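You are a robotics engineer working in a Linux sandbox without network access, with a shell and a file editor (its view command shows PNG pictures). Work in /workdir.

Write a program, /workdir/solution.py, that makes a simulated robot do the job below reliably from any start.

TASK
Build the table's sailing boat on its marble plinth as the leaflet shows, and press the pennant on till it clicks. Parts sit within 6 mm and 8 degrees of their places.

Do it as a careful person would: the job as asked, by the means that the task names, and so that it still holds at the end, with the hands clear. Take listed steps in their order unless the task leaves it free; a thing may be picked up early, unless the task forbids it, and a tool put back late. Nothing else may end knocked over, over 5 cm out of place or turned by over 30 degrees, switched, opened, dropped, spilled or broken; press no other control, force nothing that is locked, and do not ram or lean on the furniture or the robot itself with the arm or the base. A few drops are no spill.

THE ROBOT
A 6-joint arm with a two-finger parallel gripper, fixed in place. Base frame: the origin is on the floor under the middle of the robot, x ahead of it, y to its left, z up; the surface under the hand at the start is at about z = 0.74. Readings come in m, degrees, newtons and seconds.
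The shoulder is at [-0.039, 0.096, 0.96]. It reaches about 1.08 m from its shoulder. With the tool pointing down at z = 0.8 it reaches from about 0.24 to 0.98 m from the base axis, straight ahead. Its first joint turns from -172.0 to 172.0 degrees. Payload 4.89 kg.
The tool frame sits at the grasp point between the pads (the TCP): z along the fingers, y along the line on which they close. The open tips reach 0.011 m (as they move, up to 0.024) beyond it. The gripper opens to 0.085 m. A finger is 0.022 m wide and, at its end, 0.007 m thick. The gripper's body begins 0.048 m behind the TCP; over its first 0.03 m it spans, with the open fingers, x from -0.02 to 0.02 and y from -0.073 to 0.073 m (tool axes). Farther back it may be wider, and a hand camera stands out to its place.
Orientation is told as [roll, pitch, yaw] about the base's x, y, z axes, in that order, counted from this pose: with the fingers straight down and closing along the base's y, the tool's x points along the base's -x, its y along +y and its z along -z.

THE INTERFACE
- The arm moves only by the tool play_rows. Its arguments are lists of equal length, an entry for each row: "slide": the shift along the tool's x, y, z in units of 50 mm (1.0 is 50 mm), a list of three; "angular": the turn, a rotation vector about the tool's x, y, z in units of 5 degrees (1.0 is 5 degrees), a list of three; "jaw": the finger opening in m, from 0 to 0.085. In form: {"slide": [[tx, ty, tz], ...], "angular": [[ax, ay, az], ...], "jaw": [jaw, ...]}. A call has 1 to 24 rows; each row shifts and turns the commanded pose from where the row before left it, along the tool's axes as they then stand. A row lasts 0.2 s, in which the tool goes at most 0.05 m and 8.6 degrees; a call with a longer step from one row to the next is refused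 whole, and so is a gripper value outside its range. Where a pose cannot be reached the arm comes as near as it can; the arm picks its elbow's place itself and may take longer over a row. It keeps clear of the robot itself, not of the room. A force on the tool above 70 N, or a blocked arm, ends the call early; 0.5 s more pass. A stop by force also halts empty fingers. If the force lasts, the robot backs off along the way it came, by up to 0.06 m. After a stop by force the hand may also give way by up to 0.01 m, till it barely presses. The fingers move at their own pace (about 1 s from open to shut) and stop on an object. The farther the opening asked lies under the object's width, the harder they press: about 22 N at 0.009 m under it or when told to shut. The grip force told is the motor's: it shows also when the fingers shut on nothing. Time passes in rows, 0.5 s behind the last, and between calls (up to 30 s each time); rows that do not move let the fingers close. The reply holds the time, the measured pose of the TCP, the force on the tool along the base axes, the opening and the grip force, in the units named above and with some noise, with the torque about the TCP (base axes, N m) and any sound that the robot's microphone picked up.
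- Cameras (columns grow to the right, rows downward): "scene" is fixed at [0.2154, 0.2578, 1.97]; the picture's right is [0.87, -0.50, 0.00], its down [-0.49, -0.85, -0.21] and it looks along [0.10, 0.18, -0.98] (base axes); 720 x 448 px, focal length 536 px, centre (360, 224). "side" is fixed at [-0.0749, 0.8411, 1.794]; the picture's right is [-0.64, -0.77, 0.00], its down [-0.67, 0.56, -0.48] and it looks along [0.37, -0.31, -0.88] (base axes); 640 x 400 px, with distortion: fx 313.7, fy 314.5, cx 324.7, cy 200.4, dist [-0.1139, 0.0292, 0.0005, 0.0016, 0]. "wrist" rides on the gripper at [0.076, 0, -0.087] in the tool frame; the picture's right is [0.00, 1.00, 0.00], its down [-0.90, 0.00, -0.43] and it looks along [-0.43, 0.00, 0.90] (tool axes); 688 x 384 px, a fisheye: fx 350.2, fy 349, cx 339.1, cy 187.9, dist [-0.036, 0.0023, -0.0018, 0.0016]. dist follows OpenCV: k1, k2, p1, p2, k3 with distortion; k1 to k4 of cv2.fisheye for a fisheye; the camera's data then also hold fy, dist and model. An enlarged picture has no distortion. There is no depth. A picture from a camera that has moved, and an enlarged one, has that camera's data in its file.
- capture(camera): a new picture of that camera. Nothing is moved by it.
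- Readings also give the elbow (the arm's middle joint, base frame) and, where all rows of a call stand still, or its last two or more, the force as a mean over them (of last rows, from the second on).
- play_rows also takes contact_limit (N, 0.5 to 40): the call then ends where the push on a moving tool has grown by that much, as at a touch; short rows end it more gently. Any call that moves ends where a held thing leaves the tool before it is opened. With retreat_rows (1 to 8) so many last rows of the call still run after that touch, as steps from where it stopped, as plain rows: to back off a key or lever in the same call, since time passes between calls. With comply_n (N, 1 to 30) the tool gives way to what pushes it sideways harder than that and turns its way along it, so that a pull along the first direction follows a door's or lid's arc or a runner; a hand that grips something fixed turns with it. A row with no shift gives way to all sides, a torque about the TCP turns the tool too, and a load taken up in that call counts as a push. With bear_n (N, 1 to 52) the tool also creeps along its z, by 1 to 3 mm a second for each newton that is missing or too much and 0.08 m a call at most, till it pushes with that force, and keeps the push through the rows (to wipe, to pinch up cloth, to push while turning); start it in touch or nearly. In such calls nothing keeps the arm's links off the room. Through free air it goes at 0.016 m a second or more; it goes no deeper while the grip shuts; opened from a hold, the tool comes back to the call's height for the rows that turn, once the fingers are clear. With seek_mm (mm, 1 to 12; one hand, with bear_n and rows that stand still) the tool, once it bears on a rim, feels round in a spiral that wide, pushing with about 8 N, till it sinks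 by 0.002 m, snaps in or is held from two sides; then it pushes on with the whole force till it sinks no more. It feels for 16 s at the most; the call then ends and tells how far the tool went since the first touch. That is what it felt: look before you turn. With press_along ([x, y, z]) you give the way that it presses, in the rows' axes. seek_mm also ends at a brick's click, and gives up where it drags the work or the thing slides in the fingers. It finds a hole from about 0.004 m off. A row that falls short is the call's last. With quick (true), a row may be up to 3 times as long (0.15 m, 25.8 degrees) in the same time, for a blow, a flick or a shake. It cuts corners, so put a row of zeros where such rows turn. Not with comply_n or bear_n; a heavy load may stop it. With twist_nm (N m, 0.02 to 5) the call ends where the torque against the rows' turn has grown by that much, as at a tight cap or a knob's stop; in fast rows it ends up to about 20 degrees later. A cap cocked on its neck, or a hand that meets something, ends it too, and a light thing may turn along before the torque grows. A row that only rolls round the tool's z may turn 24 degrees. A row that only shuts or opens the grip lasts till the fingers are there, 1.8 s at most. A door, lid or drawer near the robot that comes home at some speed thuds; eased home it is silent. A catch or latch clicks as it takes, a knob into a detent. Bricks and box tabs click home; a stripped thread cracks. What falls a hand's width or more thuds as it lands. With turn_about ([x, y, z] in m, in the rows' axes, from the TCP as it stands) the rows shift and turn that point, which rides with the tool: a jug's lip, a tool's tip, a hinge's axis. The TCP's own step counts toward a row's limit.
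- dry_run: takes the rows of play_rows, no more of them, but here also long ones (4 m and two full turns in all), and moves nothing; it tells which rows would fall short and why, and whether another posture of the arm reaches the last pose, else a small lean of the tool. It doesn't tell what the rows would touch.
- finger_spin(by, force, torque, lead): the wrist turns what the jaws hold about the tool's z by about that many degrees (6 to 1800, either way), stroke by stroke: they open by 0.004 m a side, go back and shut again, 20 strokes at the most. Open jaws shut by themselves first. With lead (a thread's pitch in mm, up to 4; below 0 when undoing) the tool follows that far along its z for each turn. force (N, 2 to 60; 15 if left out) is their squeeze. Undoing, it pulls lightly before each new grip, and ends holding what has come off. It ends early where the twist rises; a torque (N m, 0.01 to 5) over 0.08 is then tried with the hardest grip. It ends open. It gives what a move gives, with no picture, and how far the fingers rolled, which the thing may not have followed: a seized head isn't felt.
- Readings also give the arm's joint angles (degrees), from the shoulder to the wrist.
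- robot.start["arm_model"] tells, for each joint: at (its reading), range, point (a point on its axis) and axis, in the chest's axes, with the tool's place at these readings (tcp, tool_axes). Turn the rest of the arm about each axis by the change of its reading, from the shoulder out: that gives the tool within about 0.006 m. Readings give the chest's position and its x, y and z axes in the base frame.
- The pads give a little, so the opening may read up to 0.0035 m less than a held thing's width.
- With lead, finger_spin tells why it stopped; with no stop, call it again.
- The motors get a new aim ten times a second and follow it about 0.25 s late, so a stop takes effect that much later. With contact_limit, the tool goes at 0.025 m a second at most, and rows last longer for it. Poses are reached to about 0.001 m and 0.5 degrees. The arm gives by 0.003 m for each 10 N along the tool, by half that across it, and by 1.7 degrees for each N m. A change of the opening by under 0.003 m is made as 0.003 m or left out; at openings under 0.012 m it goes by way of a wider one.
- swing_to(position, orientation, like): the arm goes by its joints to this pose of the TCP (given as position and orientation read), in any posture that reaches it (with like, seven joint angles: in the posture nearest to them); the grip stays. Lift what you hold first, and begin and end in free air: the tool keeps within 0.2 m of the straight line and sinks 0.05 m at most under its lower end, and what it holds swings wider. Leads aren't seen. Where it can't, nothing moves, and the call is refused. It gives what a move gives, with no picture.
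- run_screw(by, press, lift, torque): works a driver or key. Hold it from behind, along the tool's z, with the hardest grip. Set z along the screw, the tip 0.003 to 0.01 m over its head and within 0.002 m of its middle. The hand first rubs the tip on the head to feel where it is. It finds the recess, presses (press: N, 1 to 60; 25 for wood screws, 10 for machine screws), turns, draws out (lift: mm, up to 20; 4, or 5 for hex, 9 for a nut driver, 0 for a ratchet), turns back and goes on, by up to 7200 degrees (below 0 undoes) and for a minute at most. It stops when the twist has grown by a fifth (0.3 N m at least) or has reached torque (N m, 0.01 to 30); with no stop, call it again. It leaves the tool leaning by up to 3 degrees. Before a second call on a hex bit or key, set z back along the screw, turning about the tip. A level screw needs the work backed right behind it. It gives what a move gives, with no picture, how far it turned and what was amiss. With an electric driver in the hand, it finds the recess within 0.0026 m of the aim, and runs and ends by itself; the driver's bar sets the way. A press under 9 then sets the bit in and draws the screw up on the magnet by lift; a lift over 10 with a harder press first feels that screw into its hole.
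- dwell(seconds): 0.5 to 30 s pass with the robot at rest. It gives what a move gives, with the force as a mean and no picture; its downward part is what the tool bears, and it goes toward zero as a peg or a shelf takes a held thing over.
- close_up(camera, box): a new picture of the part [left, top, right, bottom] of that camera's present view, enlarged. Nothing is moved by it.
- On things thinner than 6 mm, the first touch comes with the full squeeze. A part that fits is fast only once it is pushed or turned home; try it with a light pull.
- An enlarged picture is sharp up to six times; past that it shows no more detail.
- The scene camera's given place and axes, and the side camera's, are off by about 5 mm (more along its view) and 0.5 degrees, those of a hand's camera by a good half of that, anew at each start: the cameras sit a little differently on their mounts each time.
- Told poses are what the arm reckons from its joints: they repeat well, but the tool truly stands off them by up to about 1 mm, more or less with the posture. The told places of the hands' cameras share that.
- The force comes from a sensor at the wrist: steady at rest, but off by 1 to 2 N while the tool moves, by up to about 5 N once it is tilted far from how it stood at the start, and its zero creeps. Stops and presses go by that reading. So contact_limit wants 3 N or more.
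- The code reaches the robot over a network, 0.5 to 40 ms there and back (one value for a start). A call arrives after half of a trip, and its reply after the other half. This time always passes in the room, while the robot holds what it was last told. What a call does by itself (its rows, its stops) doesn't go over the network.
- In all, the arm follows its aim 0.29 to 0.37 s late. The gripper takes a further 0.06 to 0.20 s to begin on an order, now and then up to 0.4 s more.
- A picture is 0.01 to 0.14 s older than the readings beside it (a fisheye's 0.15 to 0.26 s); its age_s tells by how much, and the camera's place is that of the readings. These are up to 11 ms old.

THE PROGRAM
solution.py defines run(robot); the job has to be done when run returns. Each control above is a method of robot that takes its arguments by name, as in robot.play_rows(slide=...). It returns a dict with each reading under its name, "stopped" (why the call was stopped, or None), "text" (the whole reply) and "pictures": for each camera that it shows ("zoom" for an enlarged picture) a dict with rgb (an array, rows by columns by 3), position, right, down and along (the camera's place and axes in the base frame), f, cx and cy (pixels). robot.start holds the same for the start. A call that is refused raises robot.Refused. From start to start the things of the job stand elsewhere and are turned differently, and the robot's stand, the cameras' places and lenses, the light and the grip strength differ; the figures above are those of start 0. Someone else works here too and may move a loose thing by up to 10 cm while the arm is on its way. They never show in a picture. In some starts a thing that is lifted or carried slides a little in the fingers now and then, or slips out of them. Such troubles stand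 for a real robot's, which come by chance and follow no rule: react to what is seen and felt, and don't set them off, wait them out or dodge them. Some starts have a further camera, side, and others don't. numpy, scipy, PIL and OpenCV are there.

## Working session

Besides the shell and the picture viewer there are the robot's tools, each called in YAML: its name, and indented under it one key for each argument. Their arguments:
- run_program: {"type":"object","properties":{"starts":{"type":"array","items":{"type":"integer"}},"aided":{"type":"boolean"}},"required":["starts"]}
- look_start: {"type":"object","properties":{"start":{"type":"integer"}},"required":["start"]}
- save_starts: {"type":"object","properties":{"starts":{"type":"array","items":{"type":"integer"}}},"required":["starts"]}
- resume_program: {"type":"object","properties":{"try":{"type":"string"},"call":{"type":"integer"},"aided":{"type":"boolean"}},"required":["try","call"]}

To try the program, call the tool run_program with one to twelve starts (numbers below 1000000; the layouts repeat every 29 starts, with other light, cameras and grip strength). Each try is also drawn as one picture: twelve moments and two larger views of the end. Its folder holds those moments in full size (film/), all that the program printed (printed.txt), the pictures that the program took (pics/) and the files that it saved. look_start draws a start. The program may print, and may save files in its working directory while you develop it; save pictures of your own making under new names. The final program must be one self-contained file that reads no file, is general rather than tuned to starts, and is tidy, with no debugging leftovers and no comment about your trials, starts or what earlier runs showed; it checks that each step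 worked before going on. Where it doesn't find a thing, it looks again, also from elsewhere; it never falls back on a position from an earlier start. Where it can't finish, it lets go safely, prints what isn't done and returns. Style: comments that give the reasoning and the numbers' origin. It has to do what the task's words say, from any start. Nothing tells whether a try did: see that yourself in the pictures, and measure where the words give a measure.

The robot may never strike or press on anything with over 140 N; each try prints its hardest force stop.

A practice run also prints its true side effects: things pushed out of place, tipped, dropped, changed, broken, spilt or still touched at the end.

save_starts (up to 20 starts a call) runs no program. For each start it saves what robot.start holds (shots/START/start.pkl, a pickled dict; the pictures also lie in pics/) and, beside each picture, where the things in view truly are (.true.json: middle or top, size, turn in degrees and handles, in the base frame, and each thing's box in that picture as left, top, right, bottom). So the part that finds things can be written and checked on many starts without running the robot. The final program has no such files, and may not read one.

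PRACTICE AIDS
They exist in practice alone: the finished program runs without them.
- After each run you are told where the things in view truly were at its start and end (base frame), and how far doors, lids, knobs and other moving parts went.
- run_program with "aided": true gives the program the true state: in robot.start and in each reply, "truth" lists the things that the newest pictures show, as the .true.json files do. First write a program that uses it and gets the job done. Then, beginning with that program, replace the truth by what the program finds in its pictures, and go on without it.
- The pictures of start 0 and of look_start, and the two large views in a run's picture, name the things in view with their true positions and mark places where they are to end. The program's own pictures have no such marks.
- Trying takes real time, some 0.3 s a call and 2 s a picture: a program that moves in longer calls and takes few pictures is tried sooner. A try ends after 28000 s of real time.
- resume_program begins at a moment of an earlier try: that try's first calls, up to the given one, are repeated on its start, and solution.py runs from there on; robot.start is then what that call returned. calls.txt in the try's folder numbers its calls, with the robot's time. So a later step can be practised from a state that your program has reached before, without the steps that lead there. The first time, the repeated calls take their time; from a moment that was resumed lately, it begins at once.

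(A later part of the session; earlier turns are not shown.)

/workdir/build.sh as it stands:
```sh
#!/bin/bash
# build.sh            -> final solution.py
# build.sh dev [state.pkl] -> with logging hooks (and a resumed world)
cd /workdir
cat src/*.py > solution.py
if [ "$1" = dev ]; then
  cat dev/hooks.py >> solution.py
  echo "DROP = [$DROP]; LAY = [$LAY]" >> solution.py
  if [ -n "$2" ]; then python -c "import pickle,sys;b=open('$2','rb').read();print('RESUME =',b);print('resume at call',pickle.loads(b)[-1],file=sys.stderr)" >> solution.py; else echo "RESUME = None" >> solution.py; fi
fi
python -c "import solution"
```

```bash
cd /workdir; cat src/80_builder.py src/55_arm.py
```

```text
# --------------------------------------------------------------------------- building

BACK = pose((0, 0, -APPROACH))
PADS = pose((0, 0, 0.012))        # about where the pads bear on a part, in the tool frame
ROLLING = ("lifebuoy", "mizzen", "main sail", "pennant")
HOVER = 0.01                      # how far a part stays over its peg or hole till it is lowered
# Where to try, in mm, if a part lands on the rim. A chamfer takes up about 1.2 mm.
NUDGES = [[(0, 0, 0), *[radius * turn("z", yaw)[:3, 0] for yaw in range(first, 360, step)]]
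          for radius, first, step in ((1.3, 0, 90), (1.5, 45, 90), (2.6, 0, 45))]


class Builder:
    """Takes the parts and puts them in their places, looking before and after each move."""

    def __init__(self, robot):
        self.arm, self.world = Arm(robot), World()
        self.eyes = Eyes(self.arm, self.world)
        self.scout = Scout(self.eyes)
        self.target = None        # the berth that the held part is going to
        self.pinch = None         # the hold in which it was picked
        self.unladen = None       # the force on the tool just before a grip
        self.failed_holds = {name: [] for name in STEPS}
        self.shoves = []          # the tool's poses at the start of each push so far

    def carry_to(self, tool):
        self.arm.go(Room(self.world.bodies()), tool)

    def pick(self, name):
        """Takes a part in a hold that suits its next berth, and lifts it clear."""
        arm, world = self.arm, self.world
        if world.family(name) != [name]:
            raise Hopeless(f"the {name} is out of place, with other parts on it")
        planner, source = Planner(world, name, self.failed_holds[name]), world.berth_now(name)
        route = planner.route(source)
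        if route is None:
            self.shove(name, planner)
            raise Trouble(f"no hold reached the {name} where it lay")
        index, self.target = route
        hold, width = planner.tools[index], planner.widths[index]
        opening = planner.visit(source, hold, width)[1]
        self.failed_holds[name].append(hold)
        arm.go(Room(world.bodies()), source.offset @ hold @ BACK, opening)

        # Someone may have moved the part while the arm was on its way.
        picture = self.eyes.close_up(apply(source.offset, SHAPES[name].cloud))
        if self.scout.refit(name, [picture]).doubt > MUCH_DOUBT:
            self.scout.relocate(name)
            raise Trouble(f"the {name} was not as it had been seen")
        source = world.berth_now(name)
        if not Planner(world, name).serves(source, hold, width):
            raise Trouble(f"the {name} needs another hold")

        mishap = self.grasp(source.offset @ hold, width) or self.lift(name, source.entry + 0.02)
        if mishap:
            self.let_go(opening)
            self.scout.relocate(name)
            raise Trouble(f"{mishap} at the {name}")
        self.failed_holds[name].pop()
        arm.part, arm.hold, self.pinch = name, hold, hold
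        world.forget(name)

    def shove(self, name, planner):
        """Pushes a part out of a tight spot, and looks how it lies then."""
        arm, world = self.arm, self.world
        plan = None if world.berths[name] else planner.shove(self.shoves)
        if plan:
            tool, shift = plan
            self.shoves.append(tool)
            arm.go(Room(world.bodies()), tool @ BACK, 0)
            arm.grip(0)
            if not arm.straight(tool, 0.003, contact_limit=4):
                arm.slide(shift, 0.003, contact_limit=5)
                world.set(name, shifted(world.places[name], (arm.tool - tool)[:3, 3] * 0.8))
                arm.slide(-0.2 * shift)
            arm.straight(arm.aim @ BACK, 0.008)
        self.scout.relocate(name)

    def grasp(self, tool, width):
        """Brings the fingers round a part, ready to stop at a touch. Returns any mishap."""
        arm = self.arm
        arm.reach(tool @ BACK, 0.02, 0.001)
        stopped = (arm.straight(tool @ pose((0, 0, -0.012)), 0.005, contact_limit=5)
                   or arm.straight(tool, 0.002, contact_limit=5))
        if not stopped:
            arm.reach(tool)
        elif difference(arm.tool, tool)[0] < 0.003:       # the tips have brushed the table
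            arm.slide(0.001 * UP)
        else:
            return "the fingers met something"
        self.unladen = arm.feel()
        arm.grip(0)
        return "the grip failed" if abs(arm.width - width) > 0.0045 else None     # pads give 3.5 mm

    def lift(self, name, height):
        """Lifts what is gripped, and weighs it on the way. Returns any mishap."""
        # The hull weighs 2.4 N and the other parts under 0.6 N. A tenon that jams would take its
        # block along, which takes 2.5 N to tip.
        arm = self.arm
        down, width, most = arm.aim, arm.width, 4.5 if name == "hull" else 2.1
        for rise in (0.008, height):
            stopped = arm.straight(shifted(down, rise * UP), 0.004)
            if arm.width < max(EMPTY, width - 0.005):
                return "the fingers slipped off"
            if stopped or (self.unladen - arm.feel())[2] > most:
                arm.straight(down, 0.002, contact_limit=8)
                return "something stuck"
        return None

    def let_go(self, opening):
        """Opens the fingers and draws them back along the way that they came."""
        self.arm.grip(opening)
        self.arm.part = None
        self.arm.straight(self.arm.aim @ BACK, 0.008)

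    def squared_hold(self):
        """The hold without the tilts and shifts that flat pads do not allow: these are errors."""
        pinch, hold = self.pinch, self.arm.hold
        if self.arm.part in ROLLING:
            roll = heading(hold @ turn("z", 90)) - heading(pinch @ turn("z", 90))
            pinch = turn("z", roll) @ pinch
        slide = as_step(inverse(pinch @ PADS) @ hold @ PADS) * (1, 0, 1, 0, 1, 0)
        return pinch @ PADS @ nudge(slide) @ inverse(PADS)

    def fit_in_hand(self, pictures, spread, width, slides=(np.eye(4),)):
        """Fits the held part, starting from its hold with each of some slides between the pads."""
        arm, name, pads = self.arm, self.arm.part, self.arm.tool @ PADS

        def fits(places):
            for place in places:
                yield fit(pictures, SHAPES[name], place, spread, self.world.bodies(), width, pads)

        square = inverse(self.squared_hold() @ PADS)
        first, *others = [pads @ slide @ square for slide in slides]
        best = best_of(fits([first, arm.held_place, *others]), 0.5)
        # A round part rolls between the pads, and a fit may then take one face of its thin sail or
        # flag for the other.
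        rolled = [best.place @ turn("z", side * roll)
                  for roll in (3, 7, 13, 22, 35) for side in (-1, 1)]
        return best_of(chain([best], fits(rolled if name in ROLLING else [])), 0.5)

    def hover_pose(self):
        seated = self.world.place_of(self.target) @ self.arm.hold
        return shifted(seated, (self.target.entry + HOVER) * UP)

    def take_aim(self, most_doubt):
        """Looks at the part and its berth in one picture, so that the arm's errors cancel.

        Returns whether both are about as they were thought to be.
        """
        arm, world, carrier = self.arm, self.world, self.target.carrier
        mouth = apply(world.place_of(self.target), SHAPES[arm.part].cloud)
        if carrier:
            points = apply(world.places[carrier], SHAPES[carrier].cloud)
            mouth = points[cKDTree(mouth).query(points)[0] < 0.008]
        picture = self.eyes.view_berth(self.hover_pose(), mouth, carrier)

        # As the pads close, a part may turn a little between them, and a round one may roll.
        held = self.fit_in_hand([picture], spreads((1, 0.5, 1), (3, 1.5, 5)), 0.004)
        pads = arm.tool @ PADS
        x, _, z, _, swing, _ = as_step(inverse(pads) @ held.place @ inverse(arm.held_place) @ pads)
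        if held.doubt > most_doubt or np.hypot(x, z) > 0.0018 or abs(np.degrees(swing)) > 2.5:
            return False
        arm.hold = inverse(held.place) @ arm.tool
        if not carrier:
            return True

        place, rocks = world.places[carrier], carrier in WITH_TENON
        spread = spreads(1.5, 0.7 if rocks else (0.05, 0.05, 0.2))
        others = [*world.bodies([carrier]), *arm.carried(arm.tool)]
        seen = fit([picture], SHAPES[carrier], place, spread, others, 0.005,
                   place if rocks else None)
        if seen.support < GOOD_FIT and seen.doubt > most_doubt + 0.25:
            self.scout.relocate(carrier)
            return False
        world.set(carrier, seen.place)
        return True

    def study(self):
        """Finds how the part has slid in the fingers, and a berth that suits the new hold."""
        arm = self.arm
        slides = [pose((x, 0, z)) @ turn("y", swing)
                  for swing in (0, -8, 8, -18, 18, -32, 32, -55, 55)
                  for x, z in ((0, 0), (0, 0.008), (-0.008, 0.003), (0.008, 0.003))]
        spread = spreads((4, 0.5, 4), (3, 6, 6))
        for _ in range(3):
            best = self.fit_in_hand(self.eyes.view_held(), spread, 0.008, slides)
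            if best.sound:
                break
        else:
            return False
        arm.hold = inverse(best.place) @ arm.tool
        planner = Planner(self.world, arm.part)
        if not planner.serves(self.target, arm.hold, arm.width):
            self.target = planner.fallback(arm.hold, arm.width)
        return self.target is not None

    def lower(self, nudges):
        """Lowers the part by feel. Returns whether it is down; if not, it is drawn out again."""
        arm, berth = self.arm, self.target
        place = self.world.place_of(berth)
        axis, seated = place[:3, 2] if berth.entry else UP, place @ arm.hold
        spare = Planner(self.world, arm.part).tip_height(berth, arm.hold, arm.width)
        lowest = max(-0.004, 0.0007 - spare)

        def height():
            return (arm.tool - seated)[:3, 3] @ axis

        self.carry_to(self.hover_pose())
        for aside in nudges:
            above = place[:3, :3] @ aside / 1000 + (berth.entry + 0.003) * axis
            arm.reach(shifted(seated, above), 0.004)
            # A stop comes 0.25 s late, so 1 mm rows add some 3 N to the limit. The second,
            # firmer push lets a chamfer bend the arm the rest of the way aside.
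            for limit in (4, 7):
                arm.slide((lowest - height()) * axis, 0.001, contact_limit=limit)
                arm.check_held()
                if height() < max(lowest, 0) + 0.002 or not berth.entry:
                    return True
            if height() < min(0.007, berth.entry / 3):
                return True
            wedged = height() < berth.entry - 0.004       # in the hole, but askew
            arm.slide((berth.entry + 0.003 - height()) * axis, 0.002)
            if wedged:
                break
        arm.slide(HOVER * axis)
        return False

    def put(self):
        """Brings the held part to its berth, or to another if it has slid far in the fingers."""
        self.arm.check_held()
        patterns = list(NUDGES)
        for attempt in range(7):
            if not patterns or (attempt > 0 and not self.study()):
                break
            # A part that has just been studied is trusted more: the hand may see little of it.
            most_doubt = 0.5 + 0.1 * attempt if attempt else 0.35
            if self.take_aim(most_doubt) and self.lower(patterns.pop(0)):
                return self.release()
        return self.lay_down()

    def release(self):
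        """Lets go of a part at its berth, and looks how it has come to stand."""
        arm, name = self.arm, self.arm.part
        opening = Planner(self.world, name).visit(self.target, arm.hold, arm.width)[1]
        self.let_go(opening or openings(arm.width)[1])
        self.world.set(name, self.world.place_of(self.target))
        self.scout.confirm(name)

    def lay_down(self):
        """Lays a part whose hold is unknown or useless on a free spot, by feel.

        The hand leans so that the part has least to fall: a mast that topples jumps far.
        """
        arm, name, room = self.arm, self.arm.part, Room(self.world.bodies())
        spot, opening, load = self.world.free_spot(name), OPEN, arm.load
        depth = 0.02 + SHAPES[name].radius / 2        # the part may hang lower than is thought
        options = []
        for yaw, lean in product(range(0, 360, 30), (0, -30, 30, -55, 55)):
            tool = turn("z", yaw) @ turn("y", 180 + lean)
            points = apply(tool, load)
            fall = points[:, 2].mean() - min(points[:, 2].min(), box_heights(tool, 0).min() - 0.003)
            options.append((20 * fall, shifted(tool, spot - points.mean(0) + (fall + depth) * UP)))

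        def blocked(tool, _):
            joints = joints_for(shifted(tool, -depth * UP))
            return 0 if joints is not None and room.gap(joints, OPEN) > 0.002 else np.inf

        try:
            self.eyes.move(options, blocked, 0.012)
        except Trouble:
            if not arm.part:
                raise
            # It is hemmed in where it was picked, so it goes back there.
            spot, opening = self.world.ground(arm.held_place[:3, 3]), openings(arm.width)[1]
            depth = box_heights(arm.aim, arm.width).min() - TABLE - 0.002
        arm.slide(-depth * UP, 0.002, contact_limit=3.5)
        self.let_go(opening)
        if not self.scout.identify(name, pose(spot) @ RESTS[name][0]):
            self.world.forget(name)

    def build(self, name):
        """Does one step of the leaflet, looking again and trying anew when something goes wrong."""
        setbacks = 0      # how often the part has been held up since it was picked
        for _ in range(16):
            try:
                if setbacks > 1 and self.arm.part:
                    self.lay_down()
                if not self.arm.part and name not in self.world.places:
                    self.scout.find(name)
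                if self.world.seated(name):
                    return
                self.scout.refresh()
                if not self.arm.part:
                    setbacks = 0
                    self.pick(name)
                self.put()
            except Trouble as trouble:
                setbacks += 1
                print(f"Trying again, as {trouble}.")
        raise Hopeless(f"the {name} would not go in its place")

    def check(self, name, *tolerances):
        """Looks at an earlier step's part again, and puts it right if it has been disturbed."""
        self.scout.confirm(name)
        if not self.world.seated(name, *tolerances):
            self.build(name)

    def press_pennant(self):
        """Pushes the pennant with the shut fingertips. Returns whether it has clicked."""
        arm = self.arm
        top = self.world.places["pennant"] @ pose((0, 0, SHAPES["pennant"].high[2]))
        above = top @ turn("x", 180) @ pose((0, 0, -0.02 - finger_reach(0)))
        options = [(0, above @ turn("z", yaw)) for yaw in range(0, 360, 30)]
        self.eyes.move(options, lambda *_: 0, 0.003)
        arm.grip(0)
        start, free = arm.aim, arm.feel()
        arm.straight(start @ pose((0, 0, 0.028)), 0.001, contact_limit=4)
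        # Each step adds about 4 N, and push fits go home under 30 N at most.
        for _ in range(16):
            if arm.clicked or (arm.feel() - free)[2] > 34:
                break
            arm.straight(arm.aim @ pose((0, 0, 0.0015)), 0.001)
        arm.straight(start, 0.003)
        return arm.clicked

    def survey(self):
        for aside in 2 * self.eyes.aside_poses():
            try:
                return self.scout.survey(aside)
            except Trouble as trouble:
                print(f"Looking again, as {trouble}.")
        raise Hopeless("the kit cannot be made out")

    def work(self):
        self.survey()
        for name in STEPS:
            if name in SHUT_IN_BY:
                self.check(SHUT_IN_BY[name])
            self.arm.clicked = False
            self.build(name)
        for _ in range(3):
            if self.arm.clicked or self.press_pennant():
                break
            self.check("pennant")
        else:
            raise Hopeless("the pennant does not click")
        for name in STEPS:        # the finished boat is only touched if a part is near the limits
            self.check(name, 0.005, 7)

    def retire(self):
        """Lays down whatever is still held, and takes the hand away from the boat."""
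        try:
            if self.arm.part:
                self.lay_down()
            floor = TABLE if len(self.world.places) > len(STEPS) else SKY
            self.arm.go(Room(self.world.bodies(), floor), self.eyes.aside_poses()[0])
        except (Trouble, self.arm.robot.Refused) as reason:
            print(f"The arm stays where it is, as {reason}.")


def run(robot):
    builder = Builder(robot)
    try:
        builder.work()
        print("The boat is built, and its pennant has clicked.")
    except Exception as reason:       # whatever has gone wrong, the hand has to let go safely
        missing = [name for name in STEPS if not builder.world.seated(name)]
        print(f"Not done, as {reason}. Not in place: {', '.join(missing) or 'nothing'}.")
    builder.retire()
# --------------------------------------------------------------------------- driving the arm

OPEN = 0.085
EMPTY = 0.0012        # a smaller opening holds nothing: the thinnest piece of the kit has 2 mm


class Trouble(Exception):
    """A step did not work out; whoever catches this looks again and tries anew."""


class Hopeless(Exception):
    """There is nothing left to try."""


class Arm:
    """Turns poses into rows. Rows add up on the commanded pose, so `aim` keeps track of that."""

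    def __init__(self, robot):
        self.robot = robot
        self.reply = robot.start
        self.aim = self.tool
        self.jaw = min(self.width, OPEN)
        self.still = True
        self.clicked = False
        self.part = None          # the name of the part that it holds
        self.hold = None          # the tool's pose in that part's frame

    @property
    def tool(self):
        """The measured pose of the TCP."""
        rotation = Rotation.from_euler("xyz", self.reply["orientation"], degrees=True).as_matrix()
        return pose(self.reply["position"], rotation * (-1, 1, -1))

    @property
    def joints(self):
        return np.delete(self.reply["joint angles"], 2)       # the third reading is no joint

    @property
    def width(self):
        return max(0.0, self.reply["grip_width"])

    @property
    def held_place(self):
        return self.tool @ inverse(self.hold)

    @property
    def load(self):
        """The held part's points in the tool frame, if there is one."""
        return apply(inverse(self.hold), SHAPES[self.part].cloud) if self.part else None

    def carried(self, tool):
        """The held part as a body, with the tool at the given pose."""
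        return [(SHAPES[self.part], tool @ inverse(self.hold))] if self.part else []

    def check_held(self):
        if self.part and (self.width < EMPTY or "left the tool" in self.reply["text"]):
            name, self.part = self.part, None
            raise Trouble(f"the {name} has slipped out of the fingers")

    def note(self, reply):
        self.reply = reply
        self.clicked |= "snap" in reply["text"] or "click" in reply["text"]

    def play(self, poses, **options):
        """Goes through the poses, a row each. Returns why it stopped early, or None."""
        rows = []
        for last, one in zip([self.aim, *poses], poses):        # a row takes 0.05 m and 8.6 degrees
            shift, swing = difference(last, one)
            count = int(max(shift / 0.049, swing / 8.4)) + 1
            rows += [between(last, one, (k + 1) / count) for k in range(count)]
        for begin in range(0, len(rows), 24):
            chunk = [self.aim, *rows[begin:begin + 24]]
            steps = np.array([as_step(inverse(a) @ b) for a, b in zip(chunk, chunk[1:])])
            self.note(self.robot.play_rows(slide=(steps[:, :3] / 0.05).tolist(),
                                           angular=(np.degrees(steps[:, 3:]) / 5).tolist(),
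                                           jaw=[float(self.jaw)] * len(steps), **options))
            self.aim, self.still = chunk[-1], False
            fell_short = "out of reach" in self.reply["text"]
            if stopped := self.reply["stopped"] or (fell_short and "fell short"):
                # A touch leaves the commanded turn as it was; other stops take the measured one.
                touch = "on the row's line" in stopped and not np.any(np.abs(steps[:, 3:]) > 1e-4)
                self.aim = pose(self.tool[:3, 3], (self.aim if touch else self.tool)[:3, :3])
                return stopped
        return None

    def straight(self, target, row=0.02, **options):
        """Goes straight to a commanded pose, in rows of at most the given length."""
        shift, swing = difference(self.aim, target)
        count = int(max(shift / row, swing / min(7.0, row * 500))) + 1
        poses = [between(self.aim, target, (k + 1) / count) for k in range(count)]
        return self.play(poses, **options)

    def slide(self, shift, row=0.02, **options):
        return self.straight(shifted(self.aim, shift), row, **options)

    def reach(self, target, row=0.01, within=0.0003):
        """Brings the measured pose to the target, making up for the play in the joints."""
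        self.straight(target, row)
        for _ in range(3):
            error = as_step(inverse(self.tool) @ target)
            if np.linalg.norm(error[:3]) < within and np.degrees(np.linalg.norm(error[3:])) < 0.5:
                break
            self.straight(self.aim @ nudge(0.8 * error), row)

    def go(self, room, target, opening=OPEN):
        """Goes to a pose by a free way; empty fingers take their new opening on the way."""
        if not self.part:
            self.jaw = opening
        # `aim` drifts off the true commanded pose. A measured turn is good to 0.5 degrees only,
        # so it counts half.
        self.aim = pose(self.tool[:3, 3], between(self.aim, self.tool, 0.5)[:3, :3])
        goal, jaw = joints_for(target), max(self.jaw, self.width)
        rows = goal is not None and room.path(self.joints, goal, jaw, self.load)
        if not rows:
            raise Trouble("there is no free way for the arm")
        stopped = self.play(rows)
        self.check_held()
        if stopped:
            raise Trouble(f"the arm {stopped}")

    def grip(self, opening):
        self.jaw = float(np.clip(opening, 0, OPEN))
        self.play([self.aim])

    def rest(self):
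        """Lets the arm come to rest, since a picture is up to 0.26 s older than its readings."""
        if not self.still:
            self.feel()

    def feel(self):
        """The force on the tool at rest. Its zero depends on the tilt, so only changes count."""
        self.note(self.robot.dwell(seconds=0.5))
        self.still = True
        return np.array(self.reply["mean force"])
```

```bash
cd /workdir; ./build.sh dev; tail -3 solution.py | cut -c1-100; cat src/45_search.py src/60_world.py
```

```text
    _log('end cpu',_time.process_time(),'pics',_G['pic'])
DROP = []; LAY = []
RESUME = None
# --------------------------------------------------------------------------- searching

TONE_SPREAD = np.array([0.11, 0.12, 0.16])      # how much a paint's tone varies with the light


class Evidence:
    """How much better each paint explains each pixel than the things that are known already."""

    def __init__(self, picture, known, radius, distance):
        # About 22 pixels to a thing's radius show its form and keep the search quick.
        self.picture = picture.reduced(min(1.0, 22 * distance / picture.focus / radius))
        columns, rows = self.picture.size
        pixels = np.indices((columns, rows)).T.reshape(-1, 2)
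        bodies = [*known, *picture.hand]
        _, body, _, paint = self.picture.trace(pixels, bodies)
        paint = paint.reshape(rows, columns)
        # Nothing is read from the hand, nor from the leaflet, whose drawings show the very parts.
        unread = [k for k, (other, _) in enumerate(bodies) if other is SHAPES["leaflet"]]
        blind = np.isin(body, unread).reshape(rows, columns) | (paint == PAINT["hand"])
        self.seen = ~(grown(blind, 1) | self.picture.hidden)

        tones, ceiling = tone(self.picture.rgb), self.picture.ceiling

        def likeness(colours):
            return np.exp(-0.5 * np.sum(((tones - tone(colours)) / TONE_SPREAD) ** 2, -1) ** 0.7)

        # A bright side that is overexposed loses its colour, so it is compared as it would show.
        colours = np.array(list(PAINTS.values()))
        overexposed = np.any(self.picture.rgb > 0.96 * ceiling, axis=2)
        match = np.array([likeness(colour) for colour in colours], np.float32)
        for one, colour in zip(match[1:], colours[1:]):
            np.maximum(one, overexposed * likeness(np.minimum(1.4 * colour, ceiling)), out=one)
        # A known thing's border may lie a pixel or two off, so its paint counts a little farther.
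        expected = [match[k] * grown(paint == k, 2) for k in np.unique(paint)]
        expected = np.max([match[PAINT["table"]], *expected], 0)
        self.gain = (match - expected) * self.seen
        self.strange = np.maximum(self.gain[:-1].max(0), 0)

    def stencil(self, shape, place, zoom=2):
        """The paints that the shape shows at a place (-1 for none), and the first pixel's place."""
        points = apply(place, shape.corners)
        pixels = self.picture.project(points)
        first = np.floor(pixels.min(0)).astype(int) - 4
        size = np.minimum(np.ceil(pixels.max(0)).astype(int) + 5 - first, 400)
        canvas = np.zeros(size[::-1] * zoom, np.uint8)
        corners = np.split(((pixels - first) * zoom * 8).clip(0, 1e5).astype(np.int32),
                           shape.first_corner[1:])
        for k in np.argsort(np.maximum.reduceat(points[:, 2], shape.first_corner)):     # top last
            outline = cv2.convexHull(corners[k])
            cv2.fillConvexPoly(canvas, outline, int(shape.paints[k]) + 1, shift=3)
        return canvas[::zoom, ::zoom].astype(int) - 1, first

    def scores(self, shape, place, reach):
        """The score for each shift of the shape by up to `reach` pixels, and the pixels it shows.

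        A pixel counts for the shape if its paint explains it. Unexplained pixels close round the
        shape count against it, since it then covers only a piece of something else.
        """
        paints, first = self.stencil(shape, place)
        covered = paints >= 0
        layers = [(self.gain[k], paints == k) for k in np.unique(paints[covered])]
        layers.append((self.strange, -0.7 * (grown(covered, 3) & ~grown(covered, 1))))
        first, size = first - reach, np.array(paints.shape[::-1]) + 2 * reach
        total = sum(cv2.matchTemplate(window(layer, first, size), mask.astype(np.float32),
                                      cv2.TM_CCORR) for layer, mask in layers)
        return total, window(self.seen, first + reach, size - 2 * reach)[covered]

    def presence(self, shape, place, reach=1):
        """The mean score of the shape's visible pixels, and the share of them that is visible.

        The score is 0.3 to 0.7 where the thing is, and negative over bare cloth.
        """
        total, seen = self.scores(shape, place, reach)
        return float(total.max() / (seen.sum() + 5)), float(seen.mean())

    def shows_paint(self, shape):
        """Whether there is enough unexplained paint of the shape's colours to be a part of it."""
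        return np.sum(self.gain[np.unique(shape.paints)].max(0) > 0.25) > 40

    def spots(self, shape, count):
        """The pixels round which most of the shape's paints are found."""
        found = np.maximum(self.gain[np.unique(shape.paints)].max(0), 0)
        radius = shape.radius * self.picture.focus / (self.picture.eye[2] - TABLE)
        found = cv2.GaussianBlur(found, (0, 0), radius / 3)
        peaks = []
        for _ in range(count):
            pixel = cv2.minMaxLoc(found)[3]
            peaks.append(pixel)
            cv2.circle(found, pixel, int(radius) + 1, 0, -1)
        return np.array(peaks)

    def search(self, shape, rests, spot, reach, step):
        """Tries the shape near a spot on its support, lying in each way and at each heading.

        Returns (score, place) pairs.
        """
        picture, found = self.picture, []
        reach = int(reach * picture.focus / np.linalg.norm(spot - picture.eye)) + 2
        for rest in rests:
            for yaw in range(0, 360, step):
                place = pose(spot) @ turn("z", yaw) @ rest
                _, score, _, shift = cv2.minMaxLoc(self.scores(shape, place, reach)[0])
                middle = apply(place, shape.middle)
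                moved = picture.at_height([picture.project(middle) + shift - reach], middle[2])[0]
                found.append((score, shifted(place, moved - middle)))
        return found


def search_in_space(evidences, shape, spot, reach):
    """Tries a shape near a spot at any turn, in views from several sides: (score, place) pairs."""
    found = []
    for rotation in Rotation.random(1500, 0).as_matrix():       # one within 20 degrees of any turn
        place = pose(spot, rotation) @ pose(-shape.middle)
        total, across, pulls = 0.0, [], []
        for evidence in evidences:
            picture = evidence.picture
            pixels = int(reach * picture.focus / np.linalg.norm(spot - picture.eye)) + 1
            _, score, _, shift = cv2.minMaxLoc(evidence.scores(shape, place, pixels)[0])
            ray = picture.rays([picture.project(spot) + shift - pixels])[0]
            total += score
            across.append(np.eye(3) - np.outer(ray, ray))
            pulls.append(across[-1] @ picture.eye)
        middle = np.linalg.solve(sum(across), sum(pulls))       # where the rays come nearest
        miss = np.linalg.norm(across[0] @ middle - pulls[0])
        found.append((total / (1 + (miss / 0.005) ** 2), shifted(place, middle - spot)))
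    return found


def leading(found, shape, count, apart=25):
    """The best-scoring places, leaving out those that differ little from a better one."""
    kept = []
    for _, place in sorted(found, key=lambda pair: -pair[0]):
        centred = place @ pose(shape.middle)
        gaps = [difference(centred, other @ pose(shape.middle)) for other in kept]
        if all(shift > shape.radius / 2 or swing > apart for shift, swing in gaps):
            kept.append(place)
            if len(kept) == count:
                break
    return kept


def grown(mask, pixels):
    return cv2.dilate(mask.astype(np.uint8), np.ones((2 * pixels + 1,) * 2, np.uint8)) > 0


def window(image, first, size):
    """A piece of an image, with zeros where it lies outside."""
    shift = np.array([[1, 0, -first[0]], [0, 1, -first[1]]], np.float32)
    return cv2.warpAffine(image.astype(np.float32, copy=False), shift, tuple(map(int, size)),
                          flags=cv2.INTER_NEAREST)


def arm_cover(joints):
    """Balls that enclose the robot but for its fingers: their middles and radii."""
    tool, links = posture(joints)
    middles, radii = arm_balls(links)
    boxes, halves = (array[5:] for array in hand_boxes(0))      # all but the fingers
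    column = SHOULDER - np.outer(np.arange(0, 0.3, 0.1), UP)
    return (np.vstack([middles, column, apply(tool, boxes)]),
            np.r_[radii, [0.1] * len(column), np.linalg.norm(halves, axis=1).clip(0, 0.05)] + 0.01)


def arm_mask(picture, joints):
    """The pixels of a fixed camera's picture that the robot may hide."""
    mask = np.zeros(picture.hidden.shape, np.uint8)
    for middle, radius in zip(*arm_cover(joints)):
        away = middle - picture.eye
        depth = away @ picture.camera[:3, 2]
        if depth > 0.1:       # a ball looks larger toward the picture's edge
            size = radius * picture.focus * np.linalg.norm(away) / depth ** 2
            cv2.circle(mask, tuple(map(int, picture.project(middle))), int(size), 1, -1)
    return mask > 0


def table_outline(picture):
    """The corners of the cloth as far as a fixed camera's picture shows it."""
    green = cv2.morphologyEx((picture.green & ~picture.hidden).astype(np.uint8), cv2.MORPH_OPEN,
                             np.ones((5, 5), np.uint8))
    _, labels, sizes, _ = cv2.connectedComponentsWithStats(green)
    areas = sizes[1:, cv2.CC_STAT_AREA]
    large = 1 + np.flatnonzero(areas > 0.15 * areas.max())       # the arm may cut the cloth in two
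    return cv2.convexHull(cv2.findNonZero(np.isin(labels, large).astype(np.uint8)))[:, 0]


# --------------------------------------------------------------------------- what stands where

class Berth:
    """A place for a part: on a peg or in a hole of a carrier, or on the table if there is none.

    `entry` is how far the part has to rise to come free.
    """

    def __init__(self, carrier, offset, entry=0.0):
        self.carrier, self.offset, self.entry = carrier, offset, entry


def seat(carrier, x, y, z, entry, yaw=0):
    return Berth(carrier, pose(np.array([x, y, z]) / 1000) @ turn("z", yaw), entry / 1000)


# The leaflet's steps, in its order. The lifebuoy looks the same after each quarter turn.
STEPS = {
    "hull": [seat("plinth", 10, 0, 76, 16)],
    "cabin": [seat("hull", DECK_HOLES["main sail"], 0, 0, 12)],
    "lifebuoy": [seat("hull", 70, 0, 0, 16, yaw) for yaw in (0, 90, 180, 270)],
    **{name: [seat("hull", DECK_HOLES[name], 0, 0, TENON)]
       for name in ("wheel", "rudder", "mizzen", "jib")},
    "main sail": [seat("hull", DECK_HOLES["main sail"], 0, 0, TENON + 20)],     # through the cabin
    "pennant": [seat("main sail", 0, 0, 165, 13)],
}
# A part cannot be lifted off any more once this sail stands over it.
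SHUT_IN_BY = {"jib": "lifebuoy", "main sail": "cabin"}
# How the kit is handed over in its two blocks, and the hole in each that is left empty.
STOWED = {
    "mizzen": seat("sail block", 60, -35, 30, TENON),
    "main sail": seat("sail block", 60, 35, 30, TENON),
    "jib": seat("fittings block", 40, 35, 30, TENON),
    "pennant": seat("fittings block", 60, -35, 30, 10),
}
SPARE_HOLES = [seat(block, x, -35, 30, TENON, yaw) for block, x in SPARE_X.items()
               for yaw in (0, 90, 180, 270)]
# A pennant that lies flat cannot be pinched at its flag's tip; with the flag on its pin, it can.
PENNANT_PROPS = [Berth("fittings block", pose((0.06, -0.035, 0.041)) @ turn("z", yaw) @ turn("y", 9)
                       @ turn("x", roll) @ pose((0.022, 0, -0.0116)))
                 for yaw in (90, 135, 180) for roll in (-90, 90)]
WITH_TENON = ("wheel", "rudder", "mizzen", "jib", "main sail")


def spare_berths(name):
    """The holes and pegs in the blocks that take a part."""
    return ([STOWED[name]] if name in STOWED else []) + (SPARE_HOLES if name in WITH_TENON else [])


class World:
    """The places of the things, and which of them rides on which."""

    def __init__(self):
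        self.places, self.berths = {}, {}
        self.cloth = None         # the table's outline

    def set(self, name, place):
        """Notes a thing's place and the peg or hole that it is on, if any. Its riders go along."""
        for rider in self.family(name)[1:]:
            self.places[rider] = place @ inverse(self.places[name]) @ self.places[rider]
        self.places[name], self.berths[name] = place, None
        least = np.inf
        for berth in STEPS.get(name, []) + spare_berths(name):
            if berth.carrier in self.places:
                offset = inverse(self.place_of(berth)) @ place
                x, y, z = offset[:3, 3]
                swing = difference(offset, np.eye(4))[1]
                entered = np.hypot(x, y) < 0.006 and -0.004 < z < berth.entry
                if entered and offset[2, 2] > 0.96 and swing < least:       # upright to 16 degrees
                    self.berths[name], least = berth, swing

    def forget(self, name):
        del self.places[name], self.berths[name]

    def family(self, name):
        """A thing and all that rides on it."""
        riders = [other for other, berth in self.berths.items() if berth and berth.carrier == name]
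        return [name] + [member for rider in riders for member in self.family(rider)]

    def seated(self, name, shift=0.003, swing=5.0):
        """Whether a part sits as the leaflet shows, with a reserve on the 6 mm and 8 degrees."""
        berth = self.berths.get(name)
        if berth not in STEPS[name]:
            return False
        off = difference(self.place_of(berth), self.places[name])
        return off[0] < shift and off[1] < swing

    def berth_now(self, name):
        """The berth that a part is to be taken from, as it truly stands there."""
        return Berth(None, self.places[name], self.berths[name].entry if self.berths[name] else 0.0)

    def bodies(self, without=()):
        return [(SHAPES[name], place) for name, place in self.places.items() if name not in without]

    def place_of(self, berth):
        return berth.offset if berth.carrier is None else self.places[berth.carrier] @ berth.offset

    def assembly(self, name):
        """One shape for a thing with its riders, in the thing's frame."""
        members = self.family(name)
        if len(members) == 1:
            return SHAPES[name]
        back = inverse(self.places[name])
        return joined({member: back @ self.places[member] for member in members})

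    def on_cloth(self, point):
        """How far a point lies inside the table's outline."""
        return cv2.pointPolygonTest(self.cloth, tuple(point[:2].tolist()), True)

    def ground(self, point, without=()):
        """The point of the table, or of a thing on it, that lies right under a point."""
        fall = trace(point, -UP[None], self.bodies(without))[0][0]
        return point - min(fall, point[2] - TABLE) * UP

    def free_spot(self, name):
        """A spot on the table, in easy reach and near the part, with room for the hand round it."""
        tree = Room(self.bodies([name])).tree
        near = self.places.get(name, self.places["plinth"])[:3, 3]
        spots = [SHOULDER * (1, 1, 0) + (out * np.cos(angle), out * np.sin(angle), TABLE)
                 for out in np.arange(0.4, 0.75, 0.04) for angle in np.radians(range(-150, 150, 4))]
        need = SHAPES[name].radius + 0.1

        def merit(spot):
            room = min(tree.query(spot + 0.03 * UP)[0], self.on_cloth(spot) + 0.02, need)
            return room - 0.03 * np.linalg.norm(spot - near)

        return max(spots, key=merit)


def joined(offsets):
    """One shape from several of the kit's, each at its offset."""
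    return Shape([(apply(offset, points / 1000) * 1000, paint)
                  for name, offset in offsets.items() for points, paint in SOLIDS[name]])
```

run_program:
  starts: [35,30,44,45,46,47,48,58,59,60,61,62]
  aided: true

```text
start 35: the program ran to its end; ended at 703 s after 447 calls; force stops 0; side effects: none; picture: runs/030_start35/film.png
truly, at the start (base frame, m): boat hull middle [0.805, -0.164, 0.771], turned 91.0 degrees; blue cabin middle [0.489, -0.467, 0.75], turned -62.0 degrees; red lifebuoy middle [0.73, 0.065, 0.745], turned 98.0 degrees; steering wheel middle [0.714, -0.207, 0.748], turned -179.0 degrees; boat rudder middle [0.743, -0.477, 0.746], turned 20.0 degrees; blue mizzen sail middle [0.556, -0.032, 0.816], turned -76.0 degrees; orange jib sail middle [0.64, -0.625, 0.83], turned -92.0 degrees; white main sail middle [0.619, 0.004, 0.846], turned -76.0 degrees; red pennant middle [0.569, -0.656, 0.781], turned -92.0 degrees; sail block middle [0.583, 0.004, 0.755], turned -76.0 degrees
truly, at the end (base frame, m): boat hull middle [0.605, -0.309, 0.801], turned -90.0 degrees; blue cabin middle [0.605, -0.302, 0.826], turned -90.0 degrees; red lifebuoy middle [0.606, -0.378, 0.822], turned -179.0 degrees; steering wheel middle [0.604, -0.239, 0.825], turned -90.0 degrees; boat rudder middle [0.604, -0.145, 0.81], turned -90.0 degrees; blue mizzen sail middle [0.604, -0.178, 0.861], turned -90.0 degrees; orange jib sail middle [0.606, -0.39, 0.876], turned -90.0 degrees; white main sail middle [0.605, -0.275, 0.892], turned -90.0 degrees; red pennant middle [0.604, -0.301, 0.991], turned -89.0 degrees
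The boat is built, and its pennant has clicked.

start 30: the program ran to its end; ended at 1059 s after 645 calls; force stops 0; side effects: none; picture: runs/030_start30/film.png
truly, at the start (base frame, m): boat hull middle [0.595, 0.483, 0.771], turned -43.0 degrees; blue cabin middle [0.818, 0.195, 0.75], turned -177.0 degrees; red lifebuoy middle [0.307, 0.844, 0.745], turned 47.0 degrees; steering wheel middle [0.354, 0.399, 0.748], turned 8.0 degrees; boat rudder middle [0.636, 0.54, 0.746], turned -39.0 degrees; blue mizzen sail middle [0.359, 0.635, 0.816], turned -32.0 degrees; orange jib sail middle [0.666, 0.212, 0.83], turned -53.0 degrees; white main sail middle [0.379, 0.706, 0.846], turned -32.0 degrees; red pennant middle [0.63, 0.143, 0.781], turned -53.0 degrees; sail block middle [0.353, 0.681, 0.755], turned -32.0 degrees
truly, at the end (base frame, m): boat hull middle [0.505, 0.42, 0.801], turned -45.0 degrees; blue cabin middle [0.5, 0.425, 0.826], turned -45.0 degrees; red lifebuoy middle [0.554, 0.37, 0.822], turned 135.0 degrees; steering wheel middle [0.456, 0.471, 0.825], turned -45.0 degrees; boat rudder middle [0.389, 0.537, 0.81], turned -45.0 degrees; blue mizzen sail middle [0.413, 0.514, 0.861], turned -45.0 degrees; orange jib sail middle [0.562, 0.363, 0.876], turned -45.0 degrees; white main sail middle [0.481, 0.445, 0.892], turned -45.0 degrees; red pennant middle [0.499, 0.427, 0.991], turned -45.0 degrees
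Trying again, as the lifebuoy needs another hold.
The boat is built, and its pennant has clicked.

start 44: the program ran to its end; ended at 708 s after 441 calls; force stops 0; side effects: none; picture: runs/030_start44/film.png
truly, at the start (base frame, m): boat hull middle [0.336, 0.804, 0.771], turned -42.0 degrees; blue cabin middle [0.682, 0.417, 0.75], turned 71.0 degrees; red lifebuoy middle [0.12, 0.641, 0.745], turned -80.0 degrees; steering wheel middle [0.072, 0.604, 0.748], turned 129.0 degrees; boat rudder middle [0.548, 0.219, 0.746], turned 179.0 degrees; blue mizzen sail middle [0.095, 0.797, 0.816], turned -35.0 degrees; orange jib sail middle [0.574, 0.51, 0.83], turned -39.0 degrees; white main sail middle [0.119, 0.866, 0.846], turned -35.0 degrees; red pennant middle [0.557, 0.434, 0.781], turned -39.0 degrees; marble plinth middle [0.286, 0.64, 0.763], turned -45.0 degrees
truly, at the end (base frame, m): boat hull middle [0.293, 0.633, 0.801], turned -45.0 degrees; blue cabin middle [0.288, 0.638, 0.826], turned -45.0 degrees; red lifebuoy middle [0.343, 0.583, 0.822], turned -135.0 degrees; steering wheel middle [0.243, 0.682, 0.825], turned -45.0 degrees; boat rudder middle [0.177, 0.749, 0.81], turned -45.0 degrees; blue mizzen sail middle [0.2, 0.725, 0.861], turned -45.0 degrees; orange jib sail middle [0.35, 0.576, 0.876], turned -45.0 degrees; white main sail middle [0.268, 0.657, 0.892], turned -45.0 degrees; red pennant middle [0.287, 0.639, 0.991], turned -45.0 degrees
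The boat is built, and its pennant has clicked.

start 45: the program ran to its end; ended at 699 s after 445 calls; force stops 0; side effects: none; picture: runs/030_start45/film.png
truly, at the start (base frame, m): boat hull middle [0.678, -0.548, 0.771], turned -141.0 degrees; blue cabin middle [0.442, -0.639, 0.75], turned -92.0 degrees; red lifebuoy middle [0.589, -0.133, 0.745], turned 62.0 degrees; steering wheel middle [0.617, -0.204, 0.748], turned 34.0 degrees; boat rudder middle [0.508, -0.536, 0.746], turned 81.0 degrees; blue mizzen sail middle [0.86, -0.204, 0.816], turned -118.0 degrees; orange jib sail middle [0.369, -0.506, 0.83], turned -127.0 degrees; white main sail middle [0.931, -0.219, 0.846], turned -118.0 degrees; red pennant middle [0.293, -0.491, 0.781], turned -127.0 degrees; marble plinth middle [0.64, -0.357, 0.763], turned -135.0 degrees
truly, at the end (base frame, m): boat hull middle [0.632, -0.364, 0.801], turned -135.0 degrees; blue cabin middle [0.638, -0.359, 0.826], turned -135.0 degrees; red lifebuoy middle [0.583, -0.414, 0.822], turned 45.0 degrees; steering wheel middle [0.682, -0.314, 0.825], turned -135.0 degrees; boat rudder middle [0.749, -0.248, 0.81], turned -135.0 degrees; blue mizzen sail middle [0.725, -0.271, 0.861], turned -135.0 degrees; orange jib sail middle [0.575, -0.421, 0.876], turned -135.0 degrees; white main sail middle [0.657, -0.339, 0.892], turned -135.0 degrees; red pennant middle [0.638, -0.358, 0.991], turned -135.0 degrees; fittings block middle [0.347, -0.478, 0.76], turned -127.0 degrees
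Trying again, as the grip failed at the wheel.
The boat is built, and its pennant has clicked.

start 46: the program ran to its end; ended at 794 s after 473 calls; force stops 0; side effects: none; picture: runs/030_start46/film.png
truly, at the start (base frame, m): boat hull middle [0.715, 0.504, 0.771], turned 147.0 degrees; blue cabin middle [0.733, 0.128, 0.75], turned 90.0 degrees; red lifebuoy middle [0.14, 0.95, 0.745], turned -60.0 degrees; steering wheel middle [0.215, 0.864, 0.748], turned 82.0 degrees; boat rudder middle [0.82, 0.238, 0.746], turned -40.0 degrees; blue mizzen sail middle [0.261, 0.628, 0.816], turned -14.0 degrees; orange jib sail middle [0.657, 0.297, 0.83], turned -71.0 degrees; white main sail middle [0.259, 0.701, 0.846], turned -14.0 degrees; red pennant middle [0.602, 0.241, 0.781], turned -71.0 degrees; fittings block middle [0.621, 0.293, 0.76], turned -71.0 degrees
truly, at the end (base frame, m): boat hull middle [0.47, 0.527, 0.801], turned -45.0 degrees; blue cabin middle [0.465, 0.532, 0.826], turned -44.0 degrees; red lifebuoy middle [0.521, 0.478, 0.822], turned -45.0 degrees; steering wheel middle [0.42, 0.577, 0.825], turned -45.0 degrees; boat rudder middle [0.353, 0.642, 0.81], turned -45.0 degrees; blue mizzen sail middle [0.377, 0.62, 0.861], turned -45.0 degrees; orange jib sail middle [0.528, 0.471, 0.876], turned -45.0 degrees; white main sail middle [0.446, 0.552, 0.892], turned -45.0 degrees; red pennant middle [0.465, 0.534, 0.991], turned -44.0 degrees
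The boat is built, and its pennant has clicked.

start 47: the program ran to its end; ended at 733 s after 463 calls; force stops 0; side effects: none; picture: runs/030_start47/film.png
truly, at the start (base frame, m): boat hull middle [0.454, 0.776, 0.771], turned 145.0 degrees; blue cabin middle [0.839, 0.268, 0.75], turned -60.0 degrees; red lifebuoy middle [0.314, 0.548, 0.745], turned -128.0 degrees; steering wheel middle [0.124, 0.687, 0.748], turned -67.0 degrees; boat rudder middle [0.33, 0.456, 0.746], turned -46.0 degrees; blue mizzen sail middle [0.233, 0.726, 0.816], turned -46.0 degrees; orange jib sail middle [0.722, 0.458, 0.83], turned -35.0 degrees; white main sail middle [0.27, 0.789, 0.846], turned -46.0 degrees; red pennant middle [0.71, 0.382, 0.781], turned -35.0 degrees; sail block middle [0.239, 0.771, 0.755], turned -46.0 degrees
truly, at the end (base frame, m): boat hull middle [0.47, 0.527, 0.801], turned -45.0 degrees; blue cabin middle [0.465, 0.532, 0.826], turned -45.0 degrees; red lifebuoy middle [0.518, 0.477, 0.822], turned -45.0 degrees; steering wheel middle [0.42, 0.577, 0.825], turned -45.0 degrees; boat rudder middle [0.355, 0.644, 0.81], turned -45.0 degrees; blue mizzen sail middle [0.378, 0.62, 0.861], turned -45.0 degrees; orange jib sail middle [0.526, 0.469, 0.877], turned -45.0 degrees; white main sail middle [0.446, 0.552, 0.892], turned -45.0 degrees; red pennant middle [0.464, 0.533, 0.991], turned -46.0 degrees
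Trying again, as the grip failed at the wheel.
The boat is built, and its pennant has clicked.

start 48: the program ran to its end; ended at 792 s after 489 calls; force stops 0; side effects: none; picture: runs/030_start48/film.png
truly, at the start (base frame, m): boat hull middle [0.487, 0.682, 0.771], turned -49.0 degrees; blue cabin middle [0.773, 0.444, 0.75], turned -77.0 degrees; red lifebuoy middle [0.278, 0.901, 0.745], turned 9.0 degrees; steering wheel middle [0.277, 0.487, 0.748], turned -126.0 degrees; boat rudder middle [0.399, 0.298, 0.746], turned -87.0 degrees; blue mizzen sail middle [0.15, 0.621, 0.816], turned -74.0 degrees; orange jib sail middle [0.622, 0.252, 0.83], turned -26.0 degrees; white main sail middle [0.212, 0.66, 0.846], turned -74.0 degrees; red pennant middle [0.622, 0.175, 0.781], turned -26.0 degrees; fittings block middle [0.599, 0.225, 0.76], turned -26.0 degrees
truly, at the end (base frame, m): boat hull middle [0.435, 0.491, 0.801], turned -45.0 degrees; blue cabin middle [0.43, 0.497, 0.826], turned -44.0 degrees; red lifebuoy middle [0.484, 0.442, 0.822], turned -45.0 degrees; steering wheel middle [0.384, 0.541, 0.825], turned -45.0 degrees; boat rudder middle [0.318, 0.607, 0.81], turned -45.0 degrees; blue mizzen sail middle [0.341, 0.584, 0.861], turned -45.0 degrees; orange jib sail middle [0.492, 0.435, 0.876], turned -45.0 degrees; white main sail middle [0.41, 0.516, 0.892], turned -45.0 degrees; red pennant middle [0.429, 0.498, 0.991], turned -45.0 degrees
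The boat is built, and its pennant has clicked.

start 58: the program ran to its end; ended at 766 s after 463 calls; force stops 0; side effects: none; picture: runs/030_start58/film.png
truly, at the start (base frame, m): boat hull middle [0.327, 0.724, 0.771], turned 126.0 degrees; blue cabin middle [0.787, 0.045, 0.75], turned -19.0 degrees; red lifebuoy middle [0.023, 0.821, 0.745], turned -62.0 degrees; steering wheel middle [0.055, 0.67, 0.748], turned 14.0 degrees; boat rudder middle [0.67, 0.378, 0.746], turned -53.0 degrees; blue mizzen sail middle [0.242, 0.52, 0.816], turned -34.0 degrees; orange jib sail middle [0.656, 0.205, 0.83], turned -33.0 degrees; white main sail middle [0.265, 0.589, 0.846], turned -34.0 degrees; red pennant middle [0.647, 0.128, 0.781], turned -33.0 degrees; sail block middle [0.238, 0.565, 0.755], turned -34.0 degrees
truly, at the end (base frame, m): boat hull middle [0.435, 0.421, 0.801], turned -45.0 degrees; blue cabin middle [0.429, 0.426, 0.826], turned -45.0 degrees; red lifebuoy middle [0.483, 0.372, 0.822], turned 45.0 degrees; steering wheel middle [0.385, 0.471, 0.825], turned -45.0 degrees; boat rudder middle [0.319, 0.538, 0.81], turned -45.0 degrees; blue mizzen sail middle [0.342, 0.515, 0.861], turned -45.0 degrees; orange jib sail middle [0.491, 0.364, 0.876], turned -45.0 degrees; white main sail middle [0.41, 0.446, 0.892], turned -45.0 degrees; red pennant middle [0.429, 0.428, 0.991], turned -45.0 degrees
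Trying again, as the main sail was not as it had been seen.
The boat is built, and its pennant has clicked.

start 59: the program ran to its end; ended at 859 s after 514 calls; force stops 0; side effects: none; picture: runs/030_start59/film.png
truly, at the start (base frame, m): boat hull middle [0.595, 0.483, 0.771], turned -43.0 degrees; blue cabin middle [0.818, 0.195, 0.75], turned -177.0 degrees; red lifebuoy middle [0.307, 0.844, 0.745], turned 47.0 degrees; steering wheel middle [0.354, 0.399, 0.748], turned 8.0 degrees; boat rudder middle [0.636, 0.54, 0.746], turned -39.0 degrees; blue mizzen sail middle [0.359, 0.635, 0.816], turned -32.0 degrees; orange jib sail middle [0.666, 0.212, 0.83], turned -53.0 degrees; white main sail middle [0.379, 0.706, 0.846], turned -32.0 degrees; red pennant middle [0.63, 0.143, 0.781], turned -53.0 degrees
truly, at the end (base frame, m): boat hull middle [0.506, 0.42, 0.801], turned -45.0 degrees; blue cabin middle [0.501, 0.425, 0.826], turned -45.0 degrees; red lifebuoy middle [0.555, 0.37, 0.822], turned -135.0 degrees; steering wheel middle [0.457, 0.471, 0.825], turned -45.0 degrees; boat rudder middle [0.391, 0.537, 0.81], turned -45.0 degrees; blue mizzen sail middle [0.414, 0.514, 0.861], turned -45.0 degrees; orange jib sail middle [0.562, 0.363, 0.876], turned -45.0 degrees; white main sail middle [0.481, 0.445, 0.892], turned -45.0 degrees; red pennant middle [0.5, 0.427, 0.991], turned -46.0 degrees
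Trying again, as the lifebuoy needs another hold.
Trying again, as something stuck at the wheel.
The boat is built, and its pennant has clicked.

start 60: the program ran to its end; ended at 691 s after 425 calls; force stops 0; side effects: none; picture: runs/030_start60/film.png
truly, at the start (base frame, m): boat hull middle [0.504, 0.626, 0.771], turned 142.0 degrees; blue cabin middle [0.855, 0.225, 0.75], turned -46.0 degrees; red lifebuoy middle [0.095, 0.646, 0.745], turned 3.0 degrees; steering wheel middle [0.0, 0.766, 0.748], turned -171.0 degrees; boat rudder middle [0.392, 0.204, 0.746], turned 153.0 degrees; blue mizzen sail middle [0.204, 0.7, 0.816], turned -48.0 degrees; orange jib sail middle [0.653, 0.332, 0.83], turned -41.0 degrees; white main sail middle [0.242, 0.762, 0.846], turned -48.0 degrees; red pennant middle [0.633, 0.257, 0.781], turned -41.0 degrees; sail block middle [0.21, 0.746, 0.755], turned -48.0 degrees
truly, at the end (base frame, m): boat hull middle [0.434, 0.491, 0.801], turned -45.0 degrees; blue cabin middle [0.429, 0.497, 0.826], turned -45.0 degrees; red lifebuoy middle [0.482, 0.442, 0.822], turned 135.0 degrees; steering wheel middle [0.384, 0.541, 0.825], turned -45.0 degrees; boat rudder middle [0.318, 0.608, 0.81], turned -45.0 degrees; blue mizzen sail middle [0.341, 0.584, 0.861], turned -45.0 degrees; orange jib sail middle [0.492, 0.435, 0.876], turned -45.0 degrees; white main sail middle [0.41, 0.516, 0.892], turned -45.0 degrees; red pennant middle [0.429, 0.498, 0.991], turned -45.0 degrees
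The boat is built, and its pennant has clicked.

start 61: the program ran to its end; ended at 706 s after 427 calls; force stops 0; side effects: none; picture: runs/030_start61/film.png
truly, at the start (base frame, m): boat hull middle [0.371, 0.826, 0.771], turned 24.0 degrees; blue cabin middle [0.803, 0.624, 0.75], turned -55.0 degrees; red lifebuoy middle [0.043, 0.718, 0.745], turned -152.0 degrees; steering wheel middle [0.174, 0.539, 0.771], turned 67.0 degrees; boat rudder middle [0.441, 0.551, 0.746], turned -42.0 degrees; blue mizzen sail middle [0.111, 0.512, 0.816], turned 1.0 degrees; orange jib sail middle [0.636, 0.614, 0.83], turned -1.0 degrees; white main sail middle [0.09, 0.582, 0.846], turned 1.0 degrees; red pennant middle [0.669, 0.543, 0.781], turned -1.0 degrees; sail block middle [0.081, 0.547, 0.755], turned 1.0 degrees; marble plinth middle [0.35, 0.655, 0.763], turned 0.0 degrees
truly, at the end (base frame, m): boat hull middle [0.361, 0.655, 0.801], turned 0.0 degrees; blue cabin middle [0.353, 0.655, 0.826], turned 0.0 degrees; red lifebuoy middle [0.429, 0.655, 0.822], turned -90.0 degrees; steering wheel middle [0.29, 0.654, 0.825], turned 0.0 degrees; boat rudder middle [0.196, 0.654, 0.81], turned 0.0 degrees; blue mizzen sail middle [0.229, 0.654, 0.861], turned 0.0 degrees; orange jib sail middle [0.441, 0.655, 0.876], turned 0.0 degrees; white main sail middle [0.326, 0.656, 0.892], turned 0.0 degrees; red pennant middle [0.352, 0.656, 0.991], turned 0.0 degrees
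The boat is built, and its pennant has clicked.

start 62: the program ran to its end; ended at 729 s after 446 calls; force stops 0; side effects: none; picture: runs/030_start62/film.png
truly, at the start (base frame, m): boat hull middle [0.464, 0.728, 0.771], turned -55.0 degrees; blue cabin middle [0.865, 0.27, 0.75], turned -171.0 degrees; red lifebuoy middle [0.06, 0.758, 0.745], turned -60.0 degrees; steering wheel middle [0.343, 0.504, 0.748], turned 60.0 degrees; boat rudder middle [0.748, 0.149, 0.746], turned 147.0 degrees; blue mizzen sail middle [0.221, 0.542, 0.816], turned -43.0 degrees; orange jib sail middle [0.689, 0.358, 0.83], turned -49.0 degrees; white main sail middle [0.254, 0.607, 0.846], turned -43.0 degrees; red pennant middle [0.659, 0.287, 0.781], turned -49.0 degrees
truly, at the end (base frame, m): boat hull middle [0.47, 0.526, 0.801], turned -45.0 degrees; blue cabin middle [0.465, 0.532, 0.826], turned -45.0 degrees; red lifebuoy middle [0.519, 0.477, 0.822], turned 135.0 degrees; steering wheel middle [0.42, 0.576, 0.825], turned -45.0 degrees; boat rudder middle [0.354, 0.642, 0.81], turned -45.0 degrees; blue mizzen sail middle [0.377, 0.619, 0.861], turned -45.0 degrees; orange jib sail middle [0.527, 0.469, 0.876], turned -45.0 degrees; white main sail middle [0.445, 0.551, 0.892], turned -45.0 degrees; red pennant middle [0.463, 0.532, 0.991], turned -45.0 degrees
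The boat is built, and its pennant has clicked.
```

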